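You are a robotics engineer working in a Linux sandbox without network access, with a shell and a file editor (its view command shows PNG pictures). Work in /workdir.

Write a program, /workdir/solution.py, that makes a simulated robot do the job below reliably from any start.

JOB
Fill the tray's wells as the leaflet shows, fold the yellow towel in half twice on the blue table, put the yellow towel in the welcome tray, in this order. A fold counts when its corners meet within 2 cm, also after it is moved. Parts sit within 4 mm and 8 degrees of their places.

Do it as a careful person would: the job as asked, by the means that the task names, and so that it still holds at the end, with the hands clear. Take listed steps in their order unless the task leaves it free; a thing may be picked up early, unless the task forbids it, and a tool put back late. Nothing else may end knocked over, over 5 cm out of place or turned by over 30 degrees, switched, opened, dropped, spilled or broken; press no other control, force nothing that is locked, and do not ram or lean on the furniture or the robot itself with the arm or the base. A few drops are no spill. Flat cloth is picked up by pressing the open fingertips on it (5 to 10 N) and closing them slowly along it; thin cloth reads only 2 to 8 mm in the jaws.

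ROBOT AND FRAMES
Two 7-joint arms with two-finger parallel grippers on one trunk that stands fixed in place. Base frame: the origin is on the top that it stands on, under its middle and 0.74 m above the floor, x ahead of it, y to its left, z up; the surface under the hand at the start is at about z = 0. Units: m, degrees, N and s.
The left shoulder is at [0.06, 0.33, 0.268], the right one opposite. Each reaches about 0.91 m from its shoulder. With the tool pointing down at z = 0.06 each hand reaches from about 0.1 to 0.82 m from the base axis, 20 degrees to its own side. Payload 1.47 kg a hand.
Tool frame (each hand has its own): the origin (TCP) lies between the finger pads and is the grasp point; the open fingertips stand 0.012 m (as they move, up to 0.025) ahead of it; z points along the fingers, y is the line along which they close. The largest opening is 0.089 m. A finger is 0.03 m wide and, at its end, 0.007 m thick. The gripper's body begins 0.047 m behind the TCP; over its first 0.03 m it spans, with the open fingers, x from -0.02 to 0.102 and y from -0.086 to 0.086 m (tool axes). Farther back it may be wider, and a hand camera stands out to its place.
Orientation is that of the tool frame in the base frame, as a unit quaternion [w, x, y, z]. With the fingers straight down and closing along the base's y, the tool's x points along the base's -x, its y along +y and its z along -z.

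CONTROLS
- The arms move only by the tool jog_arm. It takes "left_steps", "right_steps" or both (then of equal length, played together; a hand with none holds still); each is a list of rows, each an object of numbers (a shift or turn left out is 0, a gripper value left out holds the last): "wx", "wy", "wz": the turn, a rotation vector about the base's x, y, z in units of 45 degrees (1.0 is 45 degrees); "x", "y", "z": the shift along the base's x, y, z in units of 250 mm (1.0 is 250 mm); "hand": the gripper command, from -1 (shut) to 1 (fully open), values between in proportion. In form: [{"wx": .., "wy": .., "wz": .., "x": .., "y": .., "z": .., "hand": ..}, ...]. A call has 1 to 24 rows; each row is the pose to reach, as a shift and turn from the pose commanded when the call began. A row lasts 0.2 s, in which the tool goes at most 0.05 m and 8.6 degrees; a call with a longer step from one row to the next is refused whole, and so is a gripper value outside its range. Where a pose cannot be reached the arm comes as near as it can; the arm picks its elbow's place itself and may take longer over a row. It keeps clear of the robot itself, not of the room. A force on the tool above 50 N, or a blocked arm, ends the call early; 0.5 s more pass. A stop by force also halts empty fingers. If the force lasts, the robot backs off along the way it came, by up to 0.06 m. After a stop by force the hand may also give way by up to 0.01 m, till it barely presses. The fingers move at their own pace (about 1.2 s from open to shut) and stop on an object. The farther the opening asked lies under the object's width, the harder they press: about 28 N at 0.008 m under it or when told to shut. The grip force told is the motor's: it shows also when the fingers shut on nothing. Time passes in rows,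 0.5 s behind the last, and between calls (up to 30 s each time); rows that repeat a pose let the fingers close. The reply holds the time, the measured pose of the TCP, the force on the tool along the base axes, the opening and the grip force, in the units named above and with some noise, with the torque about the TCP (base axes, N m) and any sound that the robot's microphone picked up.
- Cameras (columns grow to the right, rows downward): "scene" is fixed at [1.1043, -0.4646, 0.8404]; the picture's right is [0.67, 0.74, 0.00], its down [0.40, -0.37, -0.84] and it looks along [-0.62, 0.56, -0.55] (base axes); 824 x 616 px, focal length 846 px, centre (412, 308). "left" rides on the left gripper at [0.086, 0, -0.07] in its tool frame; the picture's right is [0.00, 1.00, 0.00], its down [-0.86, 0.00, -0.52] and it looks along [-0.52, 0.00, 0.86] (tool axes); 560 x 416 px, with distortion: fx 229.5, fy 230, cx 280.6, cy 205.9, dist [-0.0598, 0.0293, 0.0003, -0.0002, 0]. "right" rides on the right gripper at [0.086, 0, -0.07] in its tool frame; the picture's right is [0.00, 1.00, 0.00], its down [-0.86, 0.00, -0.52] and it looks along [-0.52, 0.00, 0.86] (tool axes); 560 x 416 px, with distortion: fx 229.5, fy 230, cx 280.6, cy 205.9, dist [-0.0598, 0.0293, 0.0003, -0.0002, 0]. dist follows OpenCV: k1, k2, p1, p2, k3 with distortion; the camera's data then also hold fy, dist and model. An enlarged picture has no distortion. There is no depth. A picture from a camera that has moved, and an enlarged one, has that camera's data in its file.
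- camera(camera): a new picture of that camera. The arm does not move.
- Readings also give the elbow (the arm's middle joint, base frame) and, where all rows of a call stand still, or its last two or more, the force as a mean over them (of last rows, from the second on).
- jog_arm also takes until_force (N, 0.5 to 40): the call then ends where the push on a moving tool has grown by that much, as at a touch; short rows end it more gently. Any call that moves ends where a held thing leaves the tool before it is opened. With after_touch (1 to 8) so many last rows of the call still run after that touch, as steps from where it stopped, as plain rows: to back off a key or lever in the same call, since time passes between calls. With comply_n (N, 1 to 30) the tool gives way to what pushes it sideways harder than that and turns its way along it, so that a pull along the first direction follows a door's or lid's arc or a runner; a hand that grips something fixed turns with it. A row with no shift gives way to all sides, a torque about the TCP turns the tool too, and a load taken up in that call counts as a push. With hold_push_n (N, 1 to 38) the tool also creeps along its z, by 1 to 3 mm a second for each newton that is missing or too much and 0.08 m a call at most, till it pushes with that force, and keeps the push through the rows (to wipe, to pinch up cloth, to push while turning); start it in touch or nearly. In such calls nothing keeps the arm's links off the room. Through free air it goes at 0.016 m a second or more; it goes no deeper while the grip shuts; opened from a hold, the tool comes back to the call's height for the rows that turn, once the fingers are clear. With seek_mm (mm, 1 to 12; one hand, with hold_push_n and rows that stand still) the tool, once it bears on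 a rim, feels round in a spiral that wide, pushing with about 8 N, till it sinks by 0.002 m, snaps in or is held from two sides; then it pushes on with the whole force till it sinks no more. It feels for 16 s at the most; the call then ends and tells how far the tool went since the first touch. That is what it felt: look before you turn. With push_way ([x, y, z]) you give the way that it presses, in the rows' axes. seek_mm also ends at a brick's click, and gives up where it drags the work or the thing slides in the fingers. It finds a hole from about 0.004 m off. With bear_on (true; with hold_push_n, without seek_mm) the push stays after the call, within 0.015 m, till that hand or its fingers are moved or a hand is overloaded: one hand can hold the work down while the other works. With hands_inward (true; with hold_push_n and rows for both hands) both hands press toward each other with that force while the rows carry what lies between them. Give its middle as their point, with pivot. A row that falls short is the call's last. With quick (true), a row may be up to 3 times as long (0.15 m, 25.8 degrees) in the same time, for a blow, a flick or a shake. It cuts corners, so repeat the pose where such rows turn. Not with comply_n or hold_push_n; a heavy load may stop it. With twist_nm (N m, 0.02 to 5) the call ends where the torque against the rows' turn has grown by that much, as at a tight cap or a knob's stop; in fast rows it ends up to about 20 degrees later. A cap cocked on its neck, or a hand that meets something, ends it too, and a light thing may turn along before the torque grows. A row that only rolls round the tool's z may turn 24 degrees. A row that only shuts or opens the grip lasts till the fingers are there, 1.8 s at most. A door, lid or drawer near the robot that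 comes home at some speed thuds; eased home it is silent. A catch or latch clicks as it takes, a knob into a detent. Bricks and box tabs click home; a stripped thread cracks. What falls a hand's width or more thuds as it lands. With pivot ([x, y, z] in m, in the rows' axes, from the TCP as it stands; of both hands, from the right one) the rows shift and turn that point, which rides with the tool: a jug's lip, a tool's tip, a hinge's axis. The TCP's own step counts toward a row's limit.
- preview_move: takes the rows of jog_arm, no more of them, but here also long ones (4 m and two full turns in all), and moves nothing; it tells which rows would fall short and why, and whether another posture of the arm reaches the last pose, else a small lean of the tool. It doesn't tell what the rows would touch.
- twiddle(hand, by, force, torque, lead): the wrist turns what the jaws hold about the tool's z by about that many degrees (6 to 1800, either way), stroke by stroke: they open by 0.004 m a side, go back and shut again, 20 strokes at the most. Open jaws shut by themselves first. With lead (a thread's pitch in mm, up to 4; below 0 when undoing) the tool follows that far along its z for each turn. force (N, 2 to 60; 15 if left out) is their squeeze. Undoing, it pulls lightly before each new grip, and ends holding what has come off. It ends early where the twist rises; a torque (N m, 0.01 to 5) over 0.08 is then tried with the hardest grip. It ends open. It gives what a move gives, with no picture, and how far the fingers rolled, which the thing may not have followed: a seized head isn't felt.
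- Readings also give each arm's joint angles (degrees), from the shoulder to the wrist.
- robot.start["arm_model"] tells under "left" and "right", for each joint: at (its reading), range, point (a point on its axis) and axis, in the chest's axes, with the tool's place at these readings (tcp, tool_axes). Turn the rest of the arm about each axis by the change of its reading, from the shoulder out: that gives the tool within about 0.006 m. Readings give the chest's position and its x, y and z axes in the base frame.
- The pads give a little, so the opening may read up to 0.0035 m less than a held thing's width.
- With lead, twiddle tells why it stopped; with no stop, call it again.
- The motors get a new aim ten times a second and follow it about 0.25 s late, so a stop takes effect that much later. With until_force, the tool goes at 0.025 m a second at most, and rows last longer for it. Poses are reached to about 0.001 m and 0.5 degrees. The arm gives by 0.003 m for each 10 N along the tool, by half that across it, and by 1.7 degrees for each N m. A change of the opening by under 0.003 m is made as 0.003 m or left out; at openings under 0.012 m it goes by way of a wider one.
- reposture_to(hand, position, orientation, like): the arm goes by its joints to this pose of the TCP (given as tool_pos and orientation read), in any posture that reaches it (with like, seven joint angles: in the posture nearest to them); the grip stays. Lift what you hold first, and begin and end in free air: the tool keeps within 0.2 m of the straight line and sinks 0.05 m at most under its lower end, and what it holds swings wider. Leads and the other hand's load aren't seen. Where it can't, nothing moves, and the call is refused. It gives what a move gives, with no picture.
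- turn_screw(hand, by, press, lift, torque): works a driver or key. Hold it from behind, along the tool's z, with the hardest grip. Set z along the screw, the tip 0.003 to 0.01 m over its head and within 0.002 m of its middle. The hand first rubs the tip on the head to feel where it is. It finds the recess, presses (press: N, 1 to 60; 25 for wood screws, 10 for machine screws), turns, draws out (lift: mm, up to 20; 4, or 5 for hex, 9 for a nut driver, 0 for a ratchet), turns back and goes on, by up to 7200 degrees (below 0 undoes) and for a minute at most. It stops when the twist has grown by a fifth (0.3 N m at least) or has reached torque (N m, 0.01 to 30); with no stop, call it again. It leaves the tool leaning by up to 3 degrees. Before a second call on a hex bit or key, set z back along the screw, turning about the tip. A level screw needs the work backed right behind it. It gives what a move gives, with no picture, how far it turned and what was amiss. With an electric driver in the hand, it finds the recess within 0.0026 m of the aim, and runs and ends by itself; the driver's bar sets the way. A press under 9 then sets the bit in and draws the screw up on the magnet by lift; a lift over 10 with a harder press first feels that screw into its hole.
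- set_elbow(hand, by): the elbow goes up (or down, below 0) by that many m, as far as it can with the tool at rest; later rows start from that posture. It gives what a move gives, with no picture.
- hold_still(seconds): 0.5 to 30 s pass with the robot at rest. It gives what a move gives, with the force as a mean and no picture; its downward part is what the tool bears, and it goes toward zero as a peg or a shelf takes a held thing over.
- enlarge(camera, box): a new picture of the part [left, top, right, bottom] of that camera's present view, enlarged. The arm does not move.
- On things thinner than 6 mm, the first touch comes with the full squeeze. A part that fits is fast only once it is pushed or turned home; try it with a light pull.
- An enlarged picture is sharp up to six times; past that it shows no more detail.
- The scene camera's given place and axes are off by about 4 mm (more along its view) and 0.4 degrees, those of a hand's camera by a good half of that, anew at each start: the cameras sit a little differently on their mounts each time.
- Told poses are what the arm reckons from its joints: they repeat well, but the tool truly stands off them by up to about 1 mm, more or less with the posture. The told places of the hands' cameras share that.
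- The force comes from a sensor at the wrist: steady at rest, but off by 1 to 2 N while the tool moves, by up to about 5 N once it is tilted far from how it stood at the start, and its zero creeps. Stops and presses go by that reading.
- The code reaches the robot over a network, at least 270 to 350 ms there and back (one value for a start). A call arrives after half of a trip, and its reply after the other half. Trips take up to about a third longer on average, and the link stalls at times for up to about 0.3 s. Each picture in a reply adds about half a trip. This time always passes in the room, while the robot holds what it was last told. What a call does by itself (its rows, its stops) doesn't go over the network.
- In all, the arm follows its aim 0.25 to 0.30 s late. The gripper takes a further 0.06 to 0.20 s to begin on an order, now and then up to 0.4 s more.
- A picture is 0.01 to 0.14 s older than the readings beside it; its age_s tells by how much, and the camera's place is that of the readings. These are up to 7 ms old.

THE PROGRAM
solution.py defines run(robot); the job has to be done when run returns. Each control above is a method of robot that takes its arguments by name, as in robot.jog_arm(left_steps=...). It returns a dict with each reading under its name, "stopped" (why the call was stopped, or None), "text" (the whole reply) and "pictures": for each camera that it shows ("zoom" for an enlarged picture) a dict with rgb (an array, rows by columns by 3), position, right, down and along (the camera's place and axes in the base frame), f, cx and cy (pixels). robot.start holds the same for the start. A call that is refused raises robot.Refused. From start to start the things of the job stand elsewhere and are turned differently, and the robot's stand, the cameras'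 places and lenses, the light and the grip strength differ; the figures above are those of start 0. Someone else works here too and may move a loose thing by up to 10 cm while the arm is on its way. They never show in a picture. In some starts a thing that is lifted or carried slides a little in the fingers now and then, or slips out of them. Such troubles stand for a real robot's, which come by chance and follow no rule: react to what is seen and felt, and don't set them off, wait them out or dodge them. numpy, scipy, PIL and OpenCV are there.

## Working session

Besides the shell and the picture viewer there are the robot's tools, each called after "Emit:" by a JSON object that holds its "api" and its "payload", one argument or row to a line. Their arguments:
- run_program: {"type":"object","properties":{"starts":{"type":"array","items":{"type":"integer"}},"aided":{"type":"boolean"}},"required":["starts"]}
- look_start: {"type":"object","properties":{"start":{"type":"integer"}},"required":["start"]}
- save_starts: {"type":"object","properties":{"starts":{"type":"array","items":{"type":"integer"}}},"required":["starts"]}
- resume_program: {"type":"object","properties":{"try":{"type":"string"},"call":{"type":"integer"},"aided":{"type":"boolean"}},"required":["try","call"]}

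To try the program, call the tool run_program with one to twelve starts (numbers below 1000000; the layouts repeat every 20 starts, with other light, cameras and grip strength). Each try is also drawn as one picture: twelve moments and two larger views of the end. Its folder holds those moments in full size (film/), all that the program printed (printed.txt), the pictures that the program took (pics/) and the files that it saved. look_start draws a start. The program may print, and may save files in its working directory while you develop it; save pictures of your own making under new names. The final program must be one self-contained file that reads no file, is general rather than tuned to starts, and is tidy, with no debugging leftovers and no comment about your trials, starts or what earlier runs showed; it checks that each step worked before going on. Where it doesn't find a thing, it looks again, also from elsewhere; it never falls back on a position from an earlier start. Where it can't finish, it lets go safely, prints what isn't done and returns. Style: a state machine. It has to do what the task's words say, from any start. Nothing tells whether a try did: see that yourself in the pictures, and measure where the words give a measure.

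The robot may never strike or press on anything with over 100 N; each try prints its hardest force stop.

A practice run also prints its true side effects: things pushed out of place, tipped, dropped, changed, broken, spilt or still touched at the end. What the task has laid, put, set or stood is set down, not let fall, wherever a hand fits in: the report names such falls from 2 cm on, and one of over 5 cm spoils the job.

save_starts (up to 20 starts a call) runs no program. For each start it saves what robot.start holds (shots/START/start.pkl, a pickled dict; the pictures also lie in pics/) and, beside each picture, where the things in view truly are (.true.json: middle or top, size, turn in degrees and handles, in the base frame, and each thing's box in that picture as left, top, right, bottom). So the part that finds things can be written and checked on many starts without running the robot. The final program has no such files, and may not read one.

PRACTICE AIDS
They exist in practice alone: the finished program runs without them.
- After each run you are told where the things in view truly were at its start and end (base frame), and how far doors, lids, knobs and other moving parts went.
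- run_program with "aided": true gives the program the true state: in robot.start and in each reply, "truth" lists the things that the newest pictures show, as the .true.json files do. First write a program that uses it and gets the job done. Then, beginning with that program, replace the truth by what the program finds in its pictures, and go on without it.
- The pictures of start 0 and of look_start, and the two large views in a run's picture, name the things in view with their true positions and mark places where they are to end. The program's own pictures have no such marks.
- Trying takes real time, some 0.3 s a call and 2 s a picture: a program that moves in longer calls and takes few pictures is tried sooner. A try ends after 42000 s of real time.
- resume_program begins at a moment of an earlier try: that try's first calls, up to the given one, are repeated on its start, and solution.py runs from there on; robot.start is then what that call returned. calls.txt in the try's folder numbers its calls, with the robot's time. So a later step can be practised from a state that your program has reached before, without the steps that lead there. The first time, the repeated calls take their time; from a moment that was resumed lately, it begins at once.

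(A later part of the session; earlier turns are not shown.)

View /workdir/view/a.jpg

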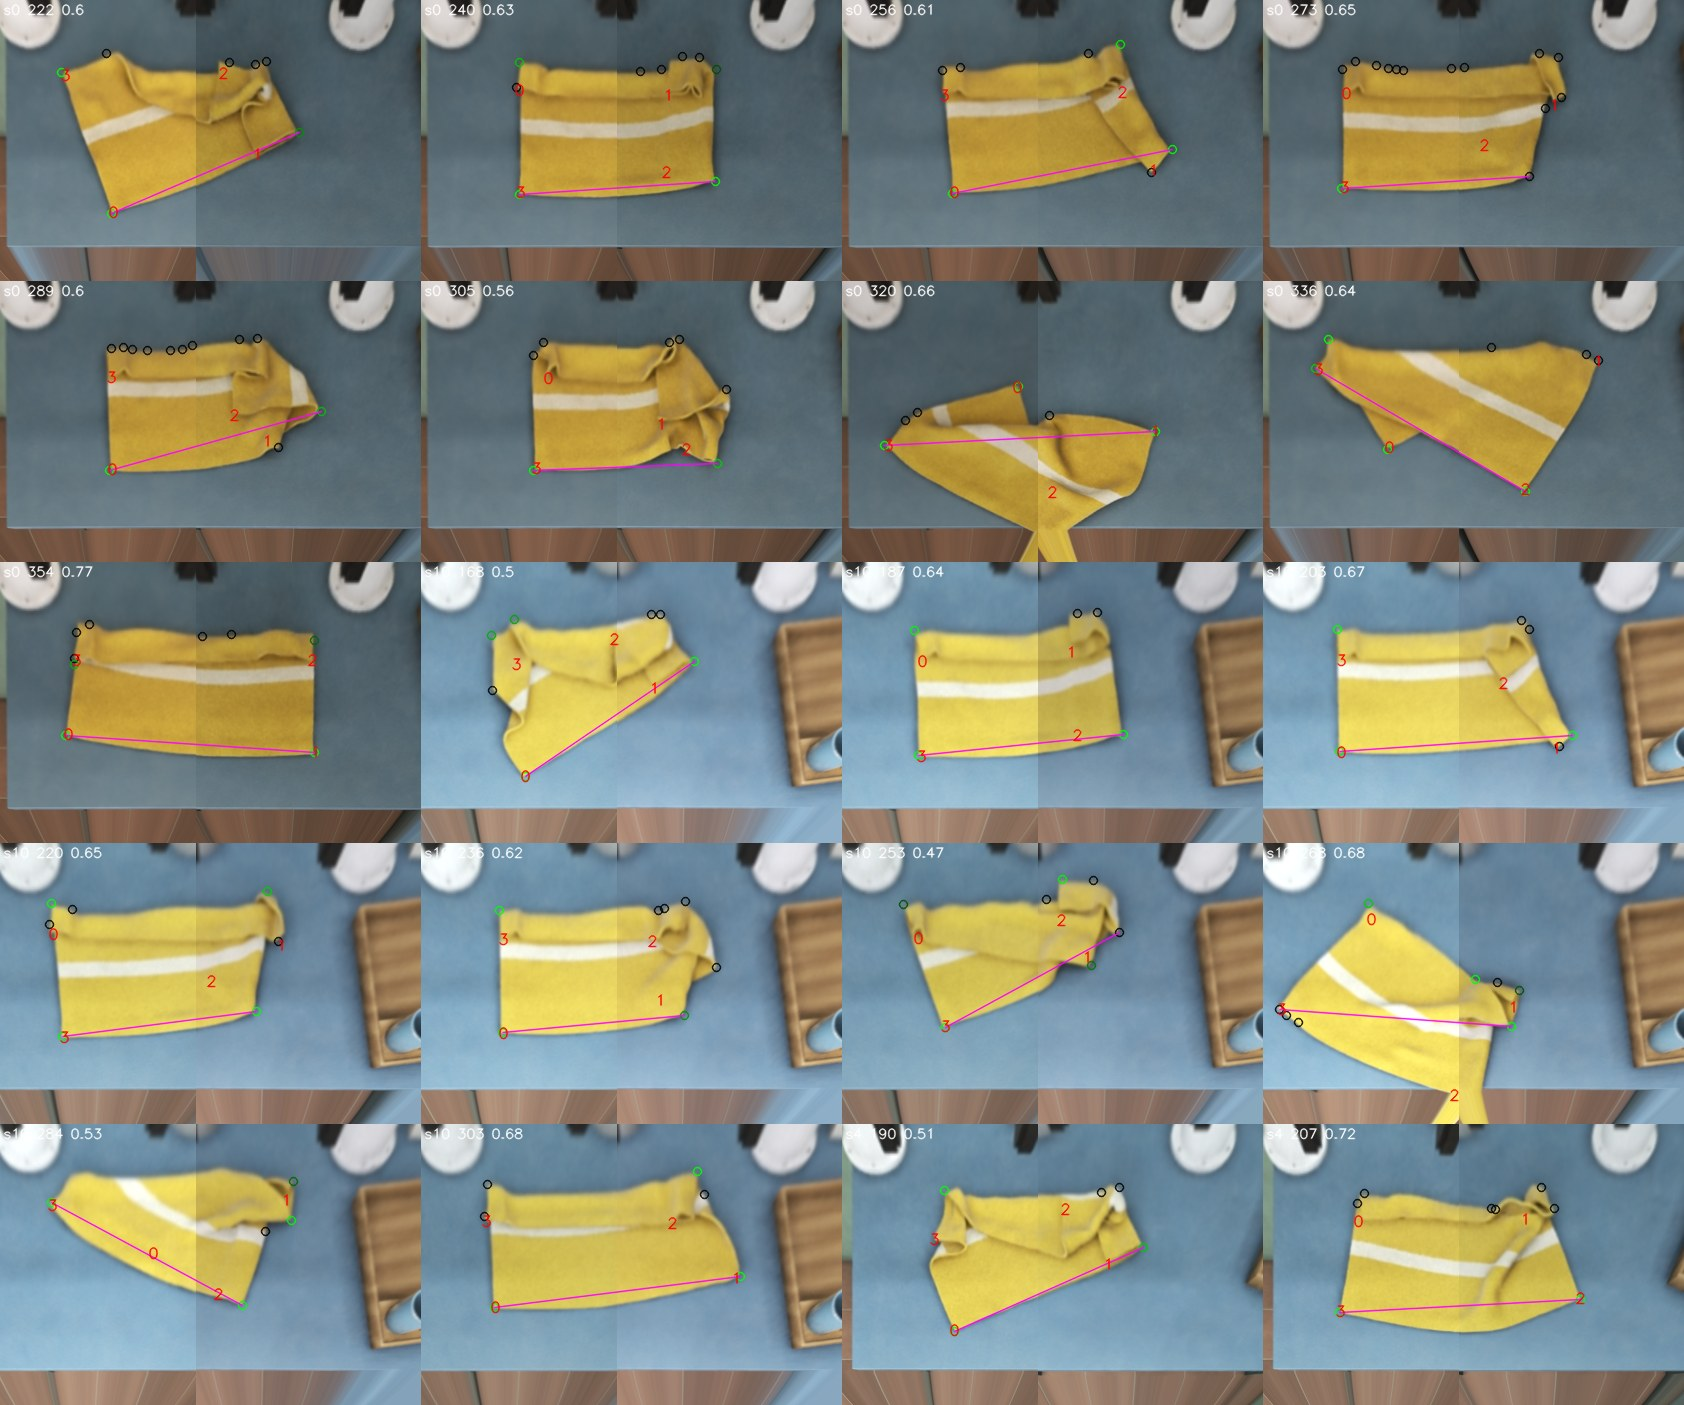

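```bash
cd /workdir/dev; wc -l p*.py; cat p7_towel.py
```

```text
   483 p1_motion.py
   144 p2_view.py
    95 p3_things.py
   154 p3b_fit.py
   202 p3c_find.py
   137 p4_plan.py
   170 p5_outline.py
   519 p6_parts.py
   467 p7_towel.py
  2371 total
from p6_parts import *
TUNE = dict(stagger=0.011, landing=0.026)
#<
# ----------------------------------------------------------------------------
# Taking hold of cloth
# ----------------------------------------------------------------------------

HOLDS_CLOTH = 0.0015         # the least opening that cloth leaves in the jaws
ONE_LAYER = 0.0082           # the most that a single layer leaves

# The inner fingertip stays on the anchor while the outer one comes `inward` and rolls the cloth up against it.
# R: the tool's orientation; opening, closed: before and after; step: how much higher the inner fingertip stands
Pinch = namedtuple("Pinch", "anchor inward R opening closed step")


def pinch_pose(pinch, opening, height):
    """The tool's pose with the inner fingertip at this height over the anchor."""
    lean = np.degrees(np.arctan2(pinch.step, max(opening, 0.03)))
    R = turn(lean * np.cross(at(pinch.inward, 0.0), UP)) @ pinch.R
    inner = np.sign(R[:2, 1] @ pinch.inward)
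    return Pose(at(pinch.anchor, height) - R @ [0.0, inner * opening / 2, tip_reach(opening)], R)


def pinch_path(pinch, then=()):
    hover = pinch_pose(pinch, pinch.opening, 0.08)
    return [hover] + polyline([hover, pinch_pose(pinch, pinch.opening, 0.005), pinch_pose(pinch, pinch.closed, 0.005), *then])


def forward_of(along):
    """The direction square to this one that points away from the robot."""
    return left_of(along) * -np.sign(along[1])


def corner_pinch(outline, tip, inward, pitch, opening=0.045):
    spot = outline.pinch_spot(tip, inward, opening)
    return Pinch(spot + opening / 2 * inward, inward, downward(heading(forward_of(inward)), pitch), opening, 0.005, 0.0)


class ClothHands:
    """Pinching cloth up from the table and laying it down again."""

    def __init__(self, body):
        self.body = body

    def holding(self):
        return [hand for hand in HANDS if HOLDS_CLOTH <= self.body.opening(hand) < 0.028]

    def check(self, hands):
        for hand in hands:
            if hand not in self.holding():
                raise Setback(f"the {hand} hand has lost the towel")

    def touch(self, pinches, force):
        for hand in pinches:
            here = self.body.pose(hand)
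            self.body.move({hand: Pose(at(here.p, 0.008), here.R)}, step=0.005, until_force=force)

    def stroke(self, pinches, shares, depth=0.0, **options):
        """Takes the jaws through these shares of their stroke, with the inner fingertips at rest."""
        steps = {}
        for hand, pinch in pinches.items():
            openings = pinch.closed + np.array(shares) * (pinch.opening - pinch.closed)
            rows = self.body.rows(hand, [pinch_pose(pinch, opening, -depth) for opening in openings],
                                  here=pinch_pose(pinch, openings[0], 0.0))
            if "hold_push_n" in options:
                openings = np.array(shares) * pinch.opening
                rows = [{**row, "z": 0.7 * row["z"]} for row in rows]
            steps[hand + "_steps"] = [{**row, "hand": self.body.grip_value(opening)} for row, opening in zip(rows, openings)]
        stopped = self.body.call("jog_arm", **steps, **options)["stopped"]
        if stopped:
            raise Setback(stopped.split(";")[0])

    def take(self, pinches, free_down_to=0.035):
        """Presses the open fingertips on the cloth and closes them along it."""
        self.body.move({hand: pinch_pose(pinch, pinch.opening, free_down_to) for hand, pinch in pinches.items()})
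        self.touch(pinches, 5)
        rows = 1 + round(max(pinch.opening for pinch in pinches.values()) / 0.012)
        self.stroke(pinches, [1.0, *np.linspace(1.0, 0.0, rows), 0.0, 0.0], hold_push_n=8)

    def unroll(self, pinches):
        """Presses the fingertips on the cloth and opens them along it, which draws a pleat flat."""
        self.touch(pinches, 3)
        self.stroke(pinches, np.linspace(0.0, 1.0, 7), depth=0.0015)

    def smooth(self, pinches):
        self.body.move({hand: pinch_pose(pinch, pinch.closed, 0.04) for hand, pinch in pinches.items()},
                       max(pinch.closed for pinch in pinches.values()))
        self.unroll(pinches)

    def follow(self, stations):
        """Carries the cloth through these poses, both hands in step if there are two."""
        self.body.jog({hand: [station[hand] for station in stations] for hand in stations[0]}, step=0.04)
        self.check(stations[0])

    def rise(self, hands, shift):
        self.body.move({hand: self.body.shifted(hand, shift) for hand in hands})


# ----------------------------------------------------------------------------
# States: the towel
# ----------------------------------------------------------------------------

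# (x, z, pitch) of both hands: from hanging in front of the table, back over its edge and down
HANGING = (0.53, 0.34, 0.0)
HALF_LAID = [(0.53, 0.28, 0.0), (0.45, 0.23, 0.0), (0.36, 0.17, -6.0), (0.29, 0.13, -10.0)]
LAID = [(0.27, 0.12, -14.0), (0.215, 0.045, -20.0)]
SCOOP = 0.069                # how far from the packet's open end the inner fingertip stands
CARRY_HEIGHT = 0.37          # the packet hangs clear of the parts from here


def over_corner(corner, ahead):
    return Pose(at(corner - 0.015 * ahead, 0.11), downward(heading(ahead)))


class TowelStates:
    """The states that spread the towel, fold it twice and put it into the tray."""

    def __init__(self, body, scene):
        self.body, self.scene = body, scene
        self.cloth = ClothHands(body)
        self.outline = None
        self.choice = None       # the corners to take and the hands' pitches there
        self.areas = []          # how much of the table the towel covered after each spreading
        self.ends = None         # the front corners (left, right) of the folded towel
        self.packet = None       # the twice folded towel
        self.tries = Counter()

    @property
    def centre(self):
        """The y about which the towel is worked, clear of the tray."""
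        corners = placed(self.scene.tray, [at(TRAY_HALF * signs, 0.0) for signs in itertools.product((-1, 1), repeat=2)])
        return float(np.clip(corners[:, 1].min() - 0.36, -0.06, 0.0))

    def abreast(self, half_span, x, z, pitch):
        return {hand: lookout(self.centre + SIDE[hand] * half_span, x, z, pitch=pitch) for hand in HANDS}

    def go_both(self, plans, opening):
        self.body.side_by_side = True
        self.body.travel(plans, opening)

    def overview(self):
        self.go_both({hand: [pose] for hand, pose in self.abreast(0.17, 0.45, 0.33, -15.0).items()}, 0.045)
        self.outline = Outline([self.scene.look(hand) for hand in HANDS])
        return self.outline

    def close_up(self, hand, spot, level=0.004):
        return Outline([self.scene.look(hand)], around(spot), level)

    def view_towel(self):
        """Decides from the towel's outline how to go on with it."""
        self.tries["view"] += 1
        if self.tries["view"] > 30:
            raise GiveUp("the towel could not be folded")
        outline = self.overview()
        if outline.area < 0.008:
            view = self.scene.look_from("left", PARKED["left"])
            self.outline = outline = Outline([view] if view else [])
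            if outline.area < 0.008:
                raise GiveUp("the towel is not on the table")
        self.areas.append(outline.area)
        stuck = len(self.areas) > 3 and max(self.areas[-3:]) < max(self.areas[:-3]) + 0.005
        if stuck and len(self.areas) > 6:
            self.areas = []
            return State.DRAW_OUT
        options = []
        for left, right, long_hem in hanging_pairs(outline)[:6]:
            along = unit(left.p - right.p)
            pitches = {hand: self.pitch_for(hand, tip.p, -SIDE[hand] * along) for hand, tip in zip(HANDS, (left, right))}
            if None not in pitches.values():
                options.append(({"left": left.p, "right": right.p}, pitches, long_hem))
                if len(options) > stuck or long_hem:
                    break
        if not options:
            return State.DRAW_OUT
        *self.choice, long_hem = options[-1]
        return State.FIRST_FOLD if long_hem else State.SPREAD

    def pitch_for(self, hand, tip, inward):
        for pitch in (0.0, -15.0, 15.0):
            pinch = corner_pinch(self.outline, tip, inward, pitch)
            if self.body.can_do(hand, pinch_path(pinch, [pinch_pose(pinch, 0.005, 0.1)])):
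                return pitch
        return None

    def take_corners(self, tips, pitches, inwards, one_layer):
        """Pinches the towel at these tips. Returns the pinches, or None if it does not lie as it did."""
        body = self.body
        pinches = {hand: corner_pinch(self.outline, tips[hand], inwards[hand], pitches[hand]) for hand in tips}
        self.go_both({hand: pinch_path(pinch) for hand, pinch in pinches.items()}, 0.045)
        todo, openings = list(tips), dict.fromkeys(tips, 0.045)
        for _ in range(3):
            for hand in todo:
                near = self.close_up(hand, tips[hand])
                corner = near.corner_near(tips[hand], 0.03)
                if not near.real.any() or np.linalg.norm(near.points[near.real] - tips[hand], axis=1).min() > 0.02:
                    return None
                pinches[hand] = corner_pinch(near, corner.p if corner else tips[hand], inwards[hand], pitches[hand], openings[hand])
            self.cloth.take({hand: pinches[hand] for hand in todo})
            doubled = [hand for hand in todo if one_layer and body.opening(hand) > ONE_LAYER and openings[hand] > 0.035]
            todo = [hand for hand in todo if hand not in self.cloth.holding() or hand in doubled]
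            if not todo:
                return pinches
            for hand in todo:
                openings[hand] += -0.008 if hand in doubled else 0.007
                if hand in doubled:
                    self.cloth.unroll({hand: pinches[hand]})
                body.grip([hand], openings[hand])
            body.move({hand: pinch_path(pinches[hand])[0] for hand in todo})
        raise Setback("the towel's corner could not be pinched")

    def hang_out(self, one_layer):
        """Takes the chosen corners and hangs the towel out taut. Returns the pinches and half the hands' span."""
        body = self.body
        tips, pitches = self.choice
        along = unit(tips["left"] - tips["right"])
        pinches = self.take_corners(tips, pitches, {hand: -SIDE[hand] * along for hand in HANDS}, one_layer)
        if pinches is None:
            raise Setback("the towel has been moved")
        half = max(0.1, apart(body.pose("left"), body.pose("right")) / 2 - 0.005)
        self.cloth.follow([{hand: body.shifted(hand, 0.07 * UP) for hand in HANDS},
                           self.abreast(half, 0.45, 0.3, 0.0), self.abreast(half, *HANGING)])
        body.move(self.abreast(0.3, *HANGING), until_force=2)
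        half = apart(body.pose("left"), body.pose("right")) / 2 - 0.002
        self.cloth.check(HANDS)
        return pinches, half

    def lay_back(self, half, stations):
        self.cloth.follow([self.abreast(min(half, 0.23) if x < 0.3 else half, x, z, pitch) for x, z, pitch in stations])
        self.body.grip(HANDS, 0.05)
        self.cloth.rise(HANDS, [-0.01, 0.0, 0.08])
        return State.VIEW_TOWEL

    def spread_towel(self):
        _, half = self.hang_out(one_layer=False)
        return self.lay_back(half, HALF_LAID[:-1] + LAID)

    def draw_towel_out(self):
        """Lifts the towel by one tip, so that it falls open, and draws it out along the table."""
        outline = self.outline
        tips = [corner.p for corner in sorted(outline.corners, key=lambda corner: -corner.quality)]
        tips += [outline.points[(outline.points @ way).argmax()] for way in direction(np.arange(0.0, 360.0, 45.0)).T]
        self.tries["draw"] += 1
        self.body.side_by_side = False
        for tip in np.roll(tips, 1 - self.tries["draw"], 0):
            hand = "left" if tip[1] > outline.middle[1] else "right"
            inward = unit(outline.middle - tip + [0.0, 1e-6])
            self.scene.park(OTHER[hand])
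            pitch = self.pitch_for(hand, tip, inward)
            if pitch is not None:
                if self.take_corners({hand: tip}, {hand: pitch}, {hand: inward}, one_layer=True) is None:
                    break
                self.trail(hand)
                break
        return State.VIEW_TOWEL

    def trail(self, hand):
        """Lifts what one hand holds high over the table's middle and lays it down toward that hand's side."""
        here = self.body.pose(hand)
        stations = [(-0.14, 0.36), (-0.14, 0.46), (-0.08, 0.34), (0.06, 0.2), (0.25, 0.06)]
        path = [Pose(at(here.p, max(here.p[2], 0.2)), here.R)]
        path += [lookout(self.centre + SIDE[hand] * y, 0.36, z, pitch=0.0) for y, z in stations]
        self.cloth.follow([{hand: pose} for pose in path])
        self.body.grip([hand], 0.05)
        self.cloth.rise([hand], 0.1 * UP)

    def make_first_fold(self):
        """Lays the hanging towel's lower half on the table and the held hem on the lower one."""
        pinches, half = self.hang_out(one_layer=True)
        self.cloth.follow([self.abreast(half, *station) for station in HALF_LAID + [(0.35, 0.115, 10.0)]])
        lower = {}
        for hand in HANDS:
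            expected = np.array([0.45, self.centre + SIDE[hand] * TOWEL_LENGTH / 2])
            lower[hand] = self.close_up(hand, expected, 0.003).corner_near(expected, 0.07)
        if None in lower.values() or min(corner.quality for corner in lower.values()) < 0.2:
            return self.lay_back(half, LAID)
        chord = lower["left"].p - lower["right"].p
        along, middle = unit(chord), (lower["left"].p + lower["right"].p) / 2
        if abs(np.linalg.norm(chord) - TOWEL_LENGTH) > 0.03 or abs(along[0]) > 0.1:
            return self.lay_back(half, LAID)

        ahead = forward_of(along)
        R = downward(heading(ahead))
        middle = middle + TUNE["stagger"] * along
        self.cloth.follow([{hand: Pose(at(middle - back * ahead + SIDE[hand] * half * along, z), R) for hand in HANDS}
                           for back, z in ((0.08, 0.1), (0.04, 0.07), (0.018, 0.042))])
        laid = {hand: Pinch(middle - 0.018 * ahead + SIDE[hand] * (half - 0.0025) * along, -SIDE[hand] * along, R, 0.055, 0.005, 0.0)
                for hand in HANDS}
        self.cloth.unroll(laid)
        self.cloth.rise(HANDS, 0.03 * UP)
        self.cloth.smooth({hand: pinch._replace(anchor=pinch.anchor + 0.008 * pinch.inward, opening=0.06, closed=0.025)
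                           for hand, pinch in laid.items()})
        self.cloth.rise(HANDS, 0.08 * UP)
        self.areas = []
        return State.CHECK_STRIP

    def check_strip(self):
        """Measures the once folded towel and finds the front corners of its ends."""
        strip = rectangle_of(self.overview())
        print(f"strip: {strip.length:.3f} by {strip.width:.3f}, fill {strip.fill:.2f}")
        if not strip.measures(TOWEL_LENGTH, TOWEL_WIDTH / 2):
            return State.VIEW_TOWEL
        ahead = forward_of(strip.along)
        self.ends = {hand: strip.corner(SIDE[hand] * strip.along, ahead) for hand in HANDS}
        self.go_both({hand: [over_corner(end, ahead)] for hand, end in self.ends.items()}, 0.06)
        for hand in HANDS:
            corner = self.close_up(hand, self.ends[hand], 0.006).corner_near(self.ends[hand], 0.03)
            if corner is None:
                return State.CHECK_STRIP
            self.ends[hand] = corner.p
        return State.SECOND_FOLD

    def make_second_fold(self):
        """Scoops one end of the strip up and turns it over on to the other end."""
        body = self.body
        body.side_by_side = False
        for hand in HANDS:
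            pinch, path = self.second_fold_plan(hand)
            if body.can_do(hand, pinch_path(pinch, path)):
                break
        else:
            return State.VIEW_TOWEL
        self.scene.park(OTHER[hand])
        body.travel({hand: pinch_path(pinch, path)}, pinch.opening)
        start = self.ends[OTHER[hand]]
        if self.close_up(hand, start, 0.006).corner_near(start, 0.012) is None:
            return State.CHECK_STRIP
        self.cloth.take({hand: pinch})
        self.cloth.check([hand])
        self.cloth.follow([{hand: pose} for pose in path])
        body.grip([hand], 0.04)
        self.cloth.rise([hand], at(0.07 * pinch.inward, 0.04))
        self.packet = Rectangle(self.ends[hand] - TOWEL_LENGTH / 4 * pinch.inward - TOWEL_WIDTH / 4 * forward_of(pinch.inward),
                                pinch.inward, TOWEL_LENGTH / 2, TOWEL_WIDTH / 2, 1.0)
        return State.CHECK_PACKET

    def second_fold_plan(self, hand):
        start, end = self.ends[OTHER[hand]], self.ends[hand]
        length, along = np.linalg.norm(end - start), unit(end - start)
        ahead = forward_of(along)
        start, R = start - 0.055 * ahead, downward(heading(ahead))
        stations = [(0.07, 0.08, 10), (0.13, 0.16, 25), (0.52 * length, 0.215, 40), (0.72 * length, 0.18, 48),
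                    (length - TUNE["landing"] - 0.035, 0.11, 48), (length - TUNE["landing"], 0.045, 48)]
        path = [Pose(at(start + way * along, z), turn(lean * np.cross(UP, at(along, 0.0))) @ R) for way, z, lean in stations]
        return Pinch(start + 0.056 * along, along, R, 0.06, 0.011, 0.004), path

    def measure_packet(self, view, level):
        """Finds the twice folded towel near where it was, its axis toward the open end. True if it has its size."""
        found = rectangle_of(Outline([view], around(self.packet.middle, 0.5), level))
        print(f"packet: {found.length:.3f} by {found.width:.3f}, fill {found.fill:.2f}")
        self.packet = found._replace(along=found.along * np.sign(found.along @ self.packet.along))
        return found.measures(TOWEL_LENGTH / 2, TOWEL_WIDTH / 2)

    def check_packet(self):
        middle = self.packet.middle
        view = self.scene.look_from("left", lookout(middle[1] + 0.03, middle[0] + 0.02, 0.22))
        if view is None or not self.measure_packet(view, 0.012):
            return State.VIEW_TOWEL
        ahead = forward_of(self.packet.along)
        self.scene.look_from("left", over_corner(self.packet.corner(self.packet.along, ahead), ahead))
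        return State.STOW

    def laying(self, pinch):
        """How the held packet is laid into the tray: the pinch once it lies, and the way from over the tray; or None."""
        tray, length = self.scene.tray, self.packet.length
        bed, hang = placed(tray, [BED_MIDDLE, 0.0, 0.0])[:2], length - SCOOP
        options = []
        for way in (tray.R[:2, 1], -tray.R[:2, 1]):
            R = turn([0.0, 0.0, heading(way) - heading(-pinch.inward)]) @ pinch.R
            laid = pinch._replace(anchor=bed + (hang - length / 2) * way, inward=-way, R=R, opening=SCOOP)
            path = [pinch_pose(laid._replace(anchor=bed + along * way), laid.closed, height) for along, height in (
                (-0.115, CARRY_HEIGHT), (-0.115, hang + 0.02), (-0.075, hang - 0.02), (0.0, 0.6 * hang), (hang - length / 2, 0.035))]
            if self.body.can_do("left", [path[0]] + polyline(path)):
                room = min(hand_room(tool, 0.03, self.scene.pillars(None, False)) for tool in path)
                options.append((room, laid, path))
        return max(options, key=lambda option: option[0])[1:] if options else None

    def scoop_plan(self):
        """How the left hand takes the packet's open end and lifts it, or None."""
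        along = self.packet.along
        anchor = self.packet.middle + (self.packet.length / 2 - SCOOP) * along
        for facing in (forward_of(along), -forward_of(along)):
            pinch = Pinch(anchor, -along, downward(heading(facing)), SCOOP + 0.006, 0.02, 0.011)
            lift = [pinch_pose(pinch._replace(anchor=anchor - back * along), pinch.closed, z)
                    for back, z in ((0.03, 0.09), (0.12, 0.19), (0.17, 0.26), (0.17, CARRY_HEIGHT))]
            if self.body.can_do("left", pinch_path(pinch, lift)) and self.laying(pinch):
                return pinch, lift
        return None

    def stow_packet(self):
        """Scoops the packet's open end up, carries it hanging and lays it into the tray."""
        body, scene = self.body, self.scene
        plan = self.scoop_plan()
        if plan is None:
            return State.VIEW_TOWEL
        pinch, lift = plan
        body.travel({"left": pinch_path(pinch, lift)}, pinch.opening)
        end = pinch.anchor - SCOOP * pinch.inward
        near = self.close_up("left", end, 0.012)
        corner = self.packet.corner(self.packet.along, pinch.R[:2, 0])
        if near.corner_near(corner, 0.022) is None:
            return State.CHECK_PACKET
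        self.cloth.take({"left": pinch._replace(anchor=near.edge_toward(end, self.packet.along) + SCOOP * pinch.inward)})
        self.cloth.check(["left"])
        self.cloth.follow([{"left": pose} for pose in lift])
        for _ in range(4):
            planned_for, laying = scene.tray, self.laying(pinch)
            if laying is None:
                raise Setback("the left hand cannot lay the towel into the tray")
            laid, path = laying
            body.travel({"left": [path[0]] + polyline(path)})
            self.cloth.check(["left"])
            if scene.see_tray(scene.look("left")) and apart(scene.tray, planned_for) < 0.015:
                break
        else:
            raise Setback("the tray was not seen under the towel")
        laid, path = self.laying(pinch) or laying
        self.cloth.follow([{"left": pose} for pose in path])
        self.cloth.unroll({"left": laid})
        self.cloth.rise(["left"], 0.11 * UP)
        scene.look("left")
        self.packet = self.packet._replace(middle=placed(scene.tray, [BED_MIDDLE, 0.0, 0.0])[:2], along=-laid.inward)
        return State.CHECK_STOWED

    def check_stowed(self):
        view = self.scene.look_from("left", PARKED["left"])
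        self.measure_packet(view, 0.02)
        return State.DONE

    def recover(self):
        """After a setback: what is still held of the towel is laid on the table, and the hands rise."""
        body = self.body
        body.call("hold_still", seconds=0.5)
        high = [hand for hand in self.cloth.holding() if body.pose(hand).p[2] > 0.08]
        if len(high) == 2:
            return self.lay_back(apart(body.pose("left"), body.pose("right")) / 2 - 0.005, HALF_LAID[2:-1] + LAID)
        free = [hand for hand in HANDS if hand not in high]
        body.grip(free, 0.05)
        low = [hand for hand in free if body.pose(hand).p[2] < 0.12]
        if low:
            self.cloth.rise(low, 0.09 * UP)
        for hand in high:
            body.side_by_side = False
            self.scene.park(OTHER[hand])
            self.trail(hand)
        return State.VIEW_TOWEL


# ----------------------------------------------------------------------------
# The state machine
# ----------------------------------------------------------------------------

class Job:
    def __init__(self, robot, start):
        self.body = Body(robot)
        self.scene = Scene(self.body, start)
        self.parts = PartStates(self.body, self.scene)
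        self.towel = TowelStates(self.body, self.scene)
        self.stage = self.parts

    def step(self, state):
        if state is not State.RECOVER:
            self.stage = self.parts if hasattr(self.parts, state.value) else self.towel
        try:
            return getattr(self.stage, state.value)()
        except Setback as setback:
            print(f"{state.name}: {setback}")
            return State.RECOVER
```

```bash
cd /workdir/dev; cat p5_outline.py; cat go.py; cat x22.py x17.py x21.py
```

```text
from p4_plan import *
#<
# ----------------------------------------------------------------------------
# The towel's outline
# ----------------------------------------------------------------------------

TOWEL_LENGTH, TOWEL_WIDTH = 0.495, 0.3     # roughly; the folds go by what is measured
WHOLE_TABLE = Grid((0.3, 0.22), (0.56, 1.42), 0.0015)
SPACING = 0.002                            # between the points of an outline

# index: its place in the outline; sides: the two edges' directions away from it; quality: 1 for a crisp right angle
Corner = namedtuple("Corner", "p index sides quality")


def left_of(v):
    return np.stack([-v[..., 1], v[..., 0]], -1)


def fit_line(points):
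    """A point of the best line through the points, its direction (first to last) and how far they stray."""
    middle = points.mean(0)
    _, spread, axes = np.linalg.svd(points - middle, full_matrices=False)
    return middle, axes[0] * np.sign(axes[0] @ (points[-1] - points[0]) + 1e-12), spread[1] / np.sqrt(len(points))


def cloth_in(view):
    """For each pixel of a hand's camera, whether it shows the towel, and whether the gripper is in the way."""
    yellow = view.colour("yellow")
    stripe = view.colour("stripe") * cv2.dilate(yellow, disc(22))
    gripper = cv2.morphologyEx((view.colour("black") > 0.5).astype(np.uint8), cv2.MORPH_OPEN, disc(2))
    gripper = cv2.dilate(gripper, disc(5))
    gripper[-45:] = 1
    return yellow, stripe, gripper.astype(np.float32)


class Outline:
    """The towel as it lies on a level plane: its mask, its outline (anticlockwise) and the corners in that."""

    def __init__(self, views, grid=WHOLE_TABLE, level=0.004):
        self.grid = grid
        spots = grid.points(level)
        cloth, known = np.ones(grid.shape), np.zeros(grid.shape, bool)
        for view in views:
            yellow, stripe, gripper = (view.sample(image, spots) for image in cloth_in(view))
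            seen = view.sees(spots) & (gripper < 0.5)
            cloth = np.where(seen, np.minimum(cloth, np.maximum(yellow, stripe * (spots[..., 0] < TABLE_FRONT - 0.005))), cloth)
            known |= seen
        mask = ((cloth > 0.5) & known).astype(np.uint8)
        mask = cv2.morphologyEx(cv2.morphologyEx(mask, cv2.MORPH_CLOSE, disc(2)), cv2.MORPH_OPEN, np.ones((3, 3), np.uint8))
        self.mask = ndimage.binary_fill_holes(largest_blob(mask))
        self.area = self.mask.sum() * grid.cell ** 2
        self.points, self.corners = np.zeros((0, 2)), []
        if self.area > 0.002:
            self.trace(ndimage.binary_erosion(known, iterations=3))

    def trace(self, known):
        contour = max(cv2.findContours(self.mask.astype(np.uint8), cv2.RETR_EXTERNAL, cv2.CHAIN_APPROX_NONE)[0], key=len)
        ring = self.grid.to_xy(ndimage.gaussian_filter1d(contour[::-1, 0].astype(float), 1.0, axis=0, mode="wrap"))
        way = np.concatenate([[0.0], np.cumsum(np.linalg.norm(np.diff(ring, axis=0, append=ring[:1]), axis=1))])
        marks = np.arange(0.0, way[-1], SPACING)
        self.points = np.stack([np.interp(marks, way, np.append(column, column[0])) for column in ring.T], 1)
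        self.real = self.grid.read(known, self.points) > 0.5
        ahead, behind = np.roll(self.points, -9, 0) - self.points, self.points - np.roll(self.points, 9, 0)
        self.bends = np.degrees(np.arctan2((left_of(behind) * ahead).sum(1), (behind * ahead).sum(1)))
        peaks = (self.bends > 40) & (self.bends == ndimage.maximum_filter1d(self.bends, 19, mode="wrap"))
        for index in np.flatnonzero(peaks):
            if self.real.take(range(index - 10, index + 11), mode="wrap").all():
                self.corners.append(self.corner_at(index))

    def corner_at(self, index):
        lines = []
        for sign in (-1, 1):
            some = (index + sign * np.arange(3, 19)) % len(self.points)
            lines.append(fit_line(self.points[some[self.real[some]]]))
        (a, u, stray_a), (b, v, stray_b) = lines
        tip = self.points[index]
        if abs(left_of(u) @ v) < 0.3:
            return Corner(tip, index, (u, v), 0.0)
        crossing = a + u * (left_of(v) @ (b - a)) / (left_of(v) @ u)
        blunt = np.linalg.norm(crossing - tip)
        quality = (band(np.degrees(np.arccos(u @ v)), 76.0, 104.0, 22.0) * ramp(blunt, 0.012, 0.005)
                   * ramp(max(stray_a, stray_b), 0.0025, 0.001))
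        return Corner(crossing if blunt < 0.008 else tip, index, (u, v), float(quality))

    @property
    def middle(self):
        return self.grid.to_xy(np.mean(np.nonzero(self.mask), 1)[::-1])

    def between(self, first, second):
        """The indices of the outline from one corner on to another."""
        return (first.index + np.arange((second.index - first.index) % len(self.points) + 1)) % len(self.points)

    def is_hem(self, first, second):
        """Whether the outline runs smoothly and nearly straight from one corner on to the other."""
        run = self.between(first, second)
        chord = np.linalg.norm(second.p - first.p)
        return len(run) > 40 and len(run) * SPACING < 1.08 * chord and np.abs(self.bends[run[12:-12]]).max() < 25

    def corner_near(self, xy, reach):
        near = [corner for corner in self.corners if np.linalg.norm(corner.p - xy) < reach]
        return min(near, key=lambda corner: np.linalg.norm(corner.p - xy) - 0.02 * corner.quality, default=None)

    def edge_toward(self, xy, way):
        """Where a fingertip that comes in against this direction toward the place first meets the outline."""
        offsets = self.points[self.real] - xy
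        offsets = offsets[(np.abs(offsets @ left_of(way)) < 0.016) & (np.abs(offsets @ way) < 0.03)]
        return xy + (offsets @ way).max() * way if len(offsets) else xy

    def covers(self, xy):
        return self.grid.read(self.mask, xy) > 0.5

    def pillars(self):
        """Upright cylinders that cover the towel as a heap."""
        depth = ndimage.distance_transform_edt(self.mask)[::12, ::12] * self.grid.cell
        xy = self.grid.points(0.0)[::12, ::12][depth > 0.015]
        tops = np.minimum(0.012 + depth[depth > 0.015], 0.065)
        return np.column_stack([xy[:, :2], np.full(len(xy), 0.012), tops])

    def pinch_spot(self, tip, along, opening):
        """The place nearest to a tip where both fingertips, closing along this direction, stand on cloth."""
        across = left_of(along)
        feet = np.array([side * (opening / 2 + out) * along + width * across
                         for side in (-1, 1) for out in (0.0, 0.0095) for width in (-0.018, 0.0, 0.018)])
        spots = Grid(tip, (0.16, 0.16), 0.002, heading(along)).points(0.0)[..., :2].reshape(-1, 2)
        costs = np.linalg.norm(spots - tip, axis=1) + 0.012 * (~self.covers(spots[:, None] + feet)).sum(1)
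        return spots[costs.argmin()]


def around(xy, size=0.24):
    return Grid(xy, (size, size), 0.001)


def hanging_pairs(outline):
    """Pairs of corners (left, right) by which the towel should hang out well, the best first.

    Each comes with whether the two are the ends of a long hem.
    """
    options = []
    for left, right in itertools.permutations(outline.corners, 2):
        chord = left.p - right.p
        span, along = np.linalg.norm(chord), unit(chord)
        if span < 0.24 or along[1] < 0.5:
            continue
        forward = -left_of(along)
        behind = (outline.points @ forward).max() - left.p @ forward
        lined_up = ramp(-left.sides[0] @ along, 0.85, 0.97) + ramp(right.sides[1] @ along, 0.85, 0.97)
        long_hem = (abs(span - TOWEL_LENGTH) < 0.06 and outline.is_hem(right, left)
                    and min(left.quality, right.quality) > 0.25)
        merit = (3.0 * long_hem - 6.0 * abs(span - TOWEL_LENGTH) + 0.5 * (left.quality + right.quality)
                 + 0.3 * lined_up - 3.0 * behind + 0.5 * along[1])
        options.append((merit, left, right, long_hem))
    return [option[1:] for option in sorted(options, key=lambda option: -option[0])]


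class Rectangle(namedtuple("Rectangle", "middle along length width fill")):
    """The box round an outline, and the share of it that is cloth."""

    def corner(self, lengthwise, sideways):
        return self.middle + self.length / 2 * lengthwise + self.width / 2 * sideways

    def measures(self, length, width):
        return -0.02 < self.length - length < 0.035 and -0.015 < self.width - width < 0.032 and self.fill > 0.85


def rectangle_of(outline):
    if not len(outline.points):
        return Rectangle(np.zeros(2), direction(90.0), 0.0, 0.0, 0.0)
    (x, y), (a, b), angle = cv2.minAreaRect(outline.points.astype(np.float32) * 1000)
    along = direction(wrap(angle + 90.0 * (b > a) - 90.0, 180.0) + 90.0)
    return Rectangle(np.array([x, y]) / 1000, along, max(a, b) / 1000, min(a, b) / 1000, outline.area * 1e6 / (a * b))
"""dev driver"""
import os,pickle,traceback,time
from p7_towel import *
import p7_towel
from dbg import Spy
def start_no(): return int(os.getcwd().split('start')[-1].split('/')[0])
def cstr(s):
    t=s.thing('towel'); C=np.array(t['own_corners'])*1000
    D=np.linalg.norm(C[:,None,:2]-C[:,:2],axis=2)
    if D.max()<60: return 'SPREAD %.0f '%D.max()+' '.join('%d,%d,%d'%tuple(c) for c in (C-[*C[C[:,2].argmin(),:2],0])[np.argsort(C[:,2])])
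    if max(D[0,3],D[1,2])<60: return 'strip '+' '.join('%d,%d,%d'%tuple(c) for c in C)
    return 'o%.2f'%t['lies_open']
def drive(s,job,state,stop=(),limit=200,quiet=(State.CHOOSE,),seconds=5400):
    trail=[]; rec=0
    try:
        for _ in range(limit):
            if state is State.DONE or state in stop or time.time()-s.t0>seconds: break
            n0=s.n; s.log('#',state.name,s.n); s.corner_zoom=state in(State.CHECK_STRIP,State.CHECK_PACKET,State.STOW); nxt=job.step(state)
            c=job.parts.carry
            if job.stage is job.parts:
                if state not in quiet: trail.append(state.name[:3].lower()+(':'+c.part.name[:3]+c.hand[0] if state is State.TAKE else ''))
            else:
                if trail: print(' '.join(trail)); trail=[]
                if state in(State.VIEW_TOWEL,State.CHECK_STRIP,State.CHECK_PACKET,State.CHECK_STOWED):
                    try: print(f"{s.n} {state.name[:1]+state.name[6:9]} {cstr(s)} >{nxt.name[:4]}")
                    except StopIteration: print(n0,state.name,'>',nxt.name)
            rec=rec+1 if nxt is State.RECOVER and state is State.RECOVER else 0
            if rec>3: break
            state=nxt
    except GiveUp as e: print('GIVEUP',e)
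    except Exception: print(traceback.format_exc()[-900:])
    if trail: print(' '.join(trail))
    print('end',state.name,'call',s.n,'t',round(s.last['t']),'real',round(time.time()-s.t0))
def resumed(robot):
    s=Spy(robot); n=start_no()
    st=pickle.load(open(f'/workdir/starts/{n}.pkl','rb')); job=Job(s,st)
    s.camera(camera='scene'); t=s.thing('oak'); job.scene.tray=standing(at(t['centre'],0),t['yaw']); job.scene.seated=list(PARTS); job.stage=job.towel
    return s,job
def fresh(robot):
    os.makedirs('/workdir/starts',exist_ok=True); pickle.dump(dict(robot.start),open(f'/workdir/starts/{start_no()}.pkl','wb'))
    s=Spy(robot); return s,Job(s,robot.start)
from go import *
def run(robot):
    s,job=fresh(robot); drive(s,job,State.SURVEY)
from go import *
def run(robot):
    s,job=resumed(robot); drive(s,job,State.VIEW_TOWEL,limit=24)
from go import *
def run(robot):
    s,job=resumed(robot); T=job.towel
    C=np.array(s.thing('towel')['own_corners'])[:,:2]; T.ends={'left':C[C[:,1].argmax()],'right':C[C[:,1].argmin()]}; T.folds=1
    job.body.side_by_side=True
    drive(s,job,State.CHECK_STRIP,stop=(State.STOW,State.VIEW_TOWEL))
    s.watch='left'
    drive(s,job,State.STOW,stop=(State.VIEW_TOWEL,))
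```

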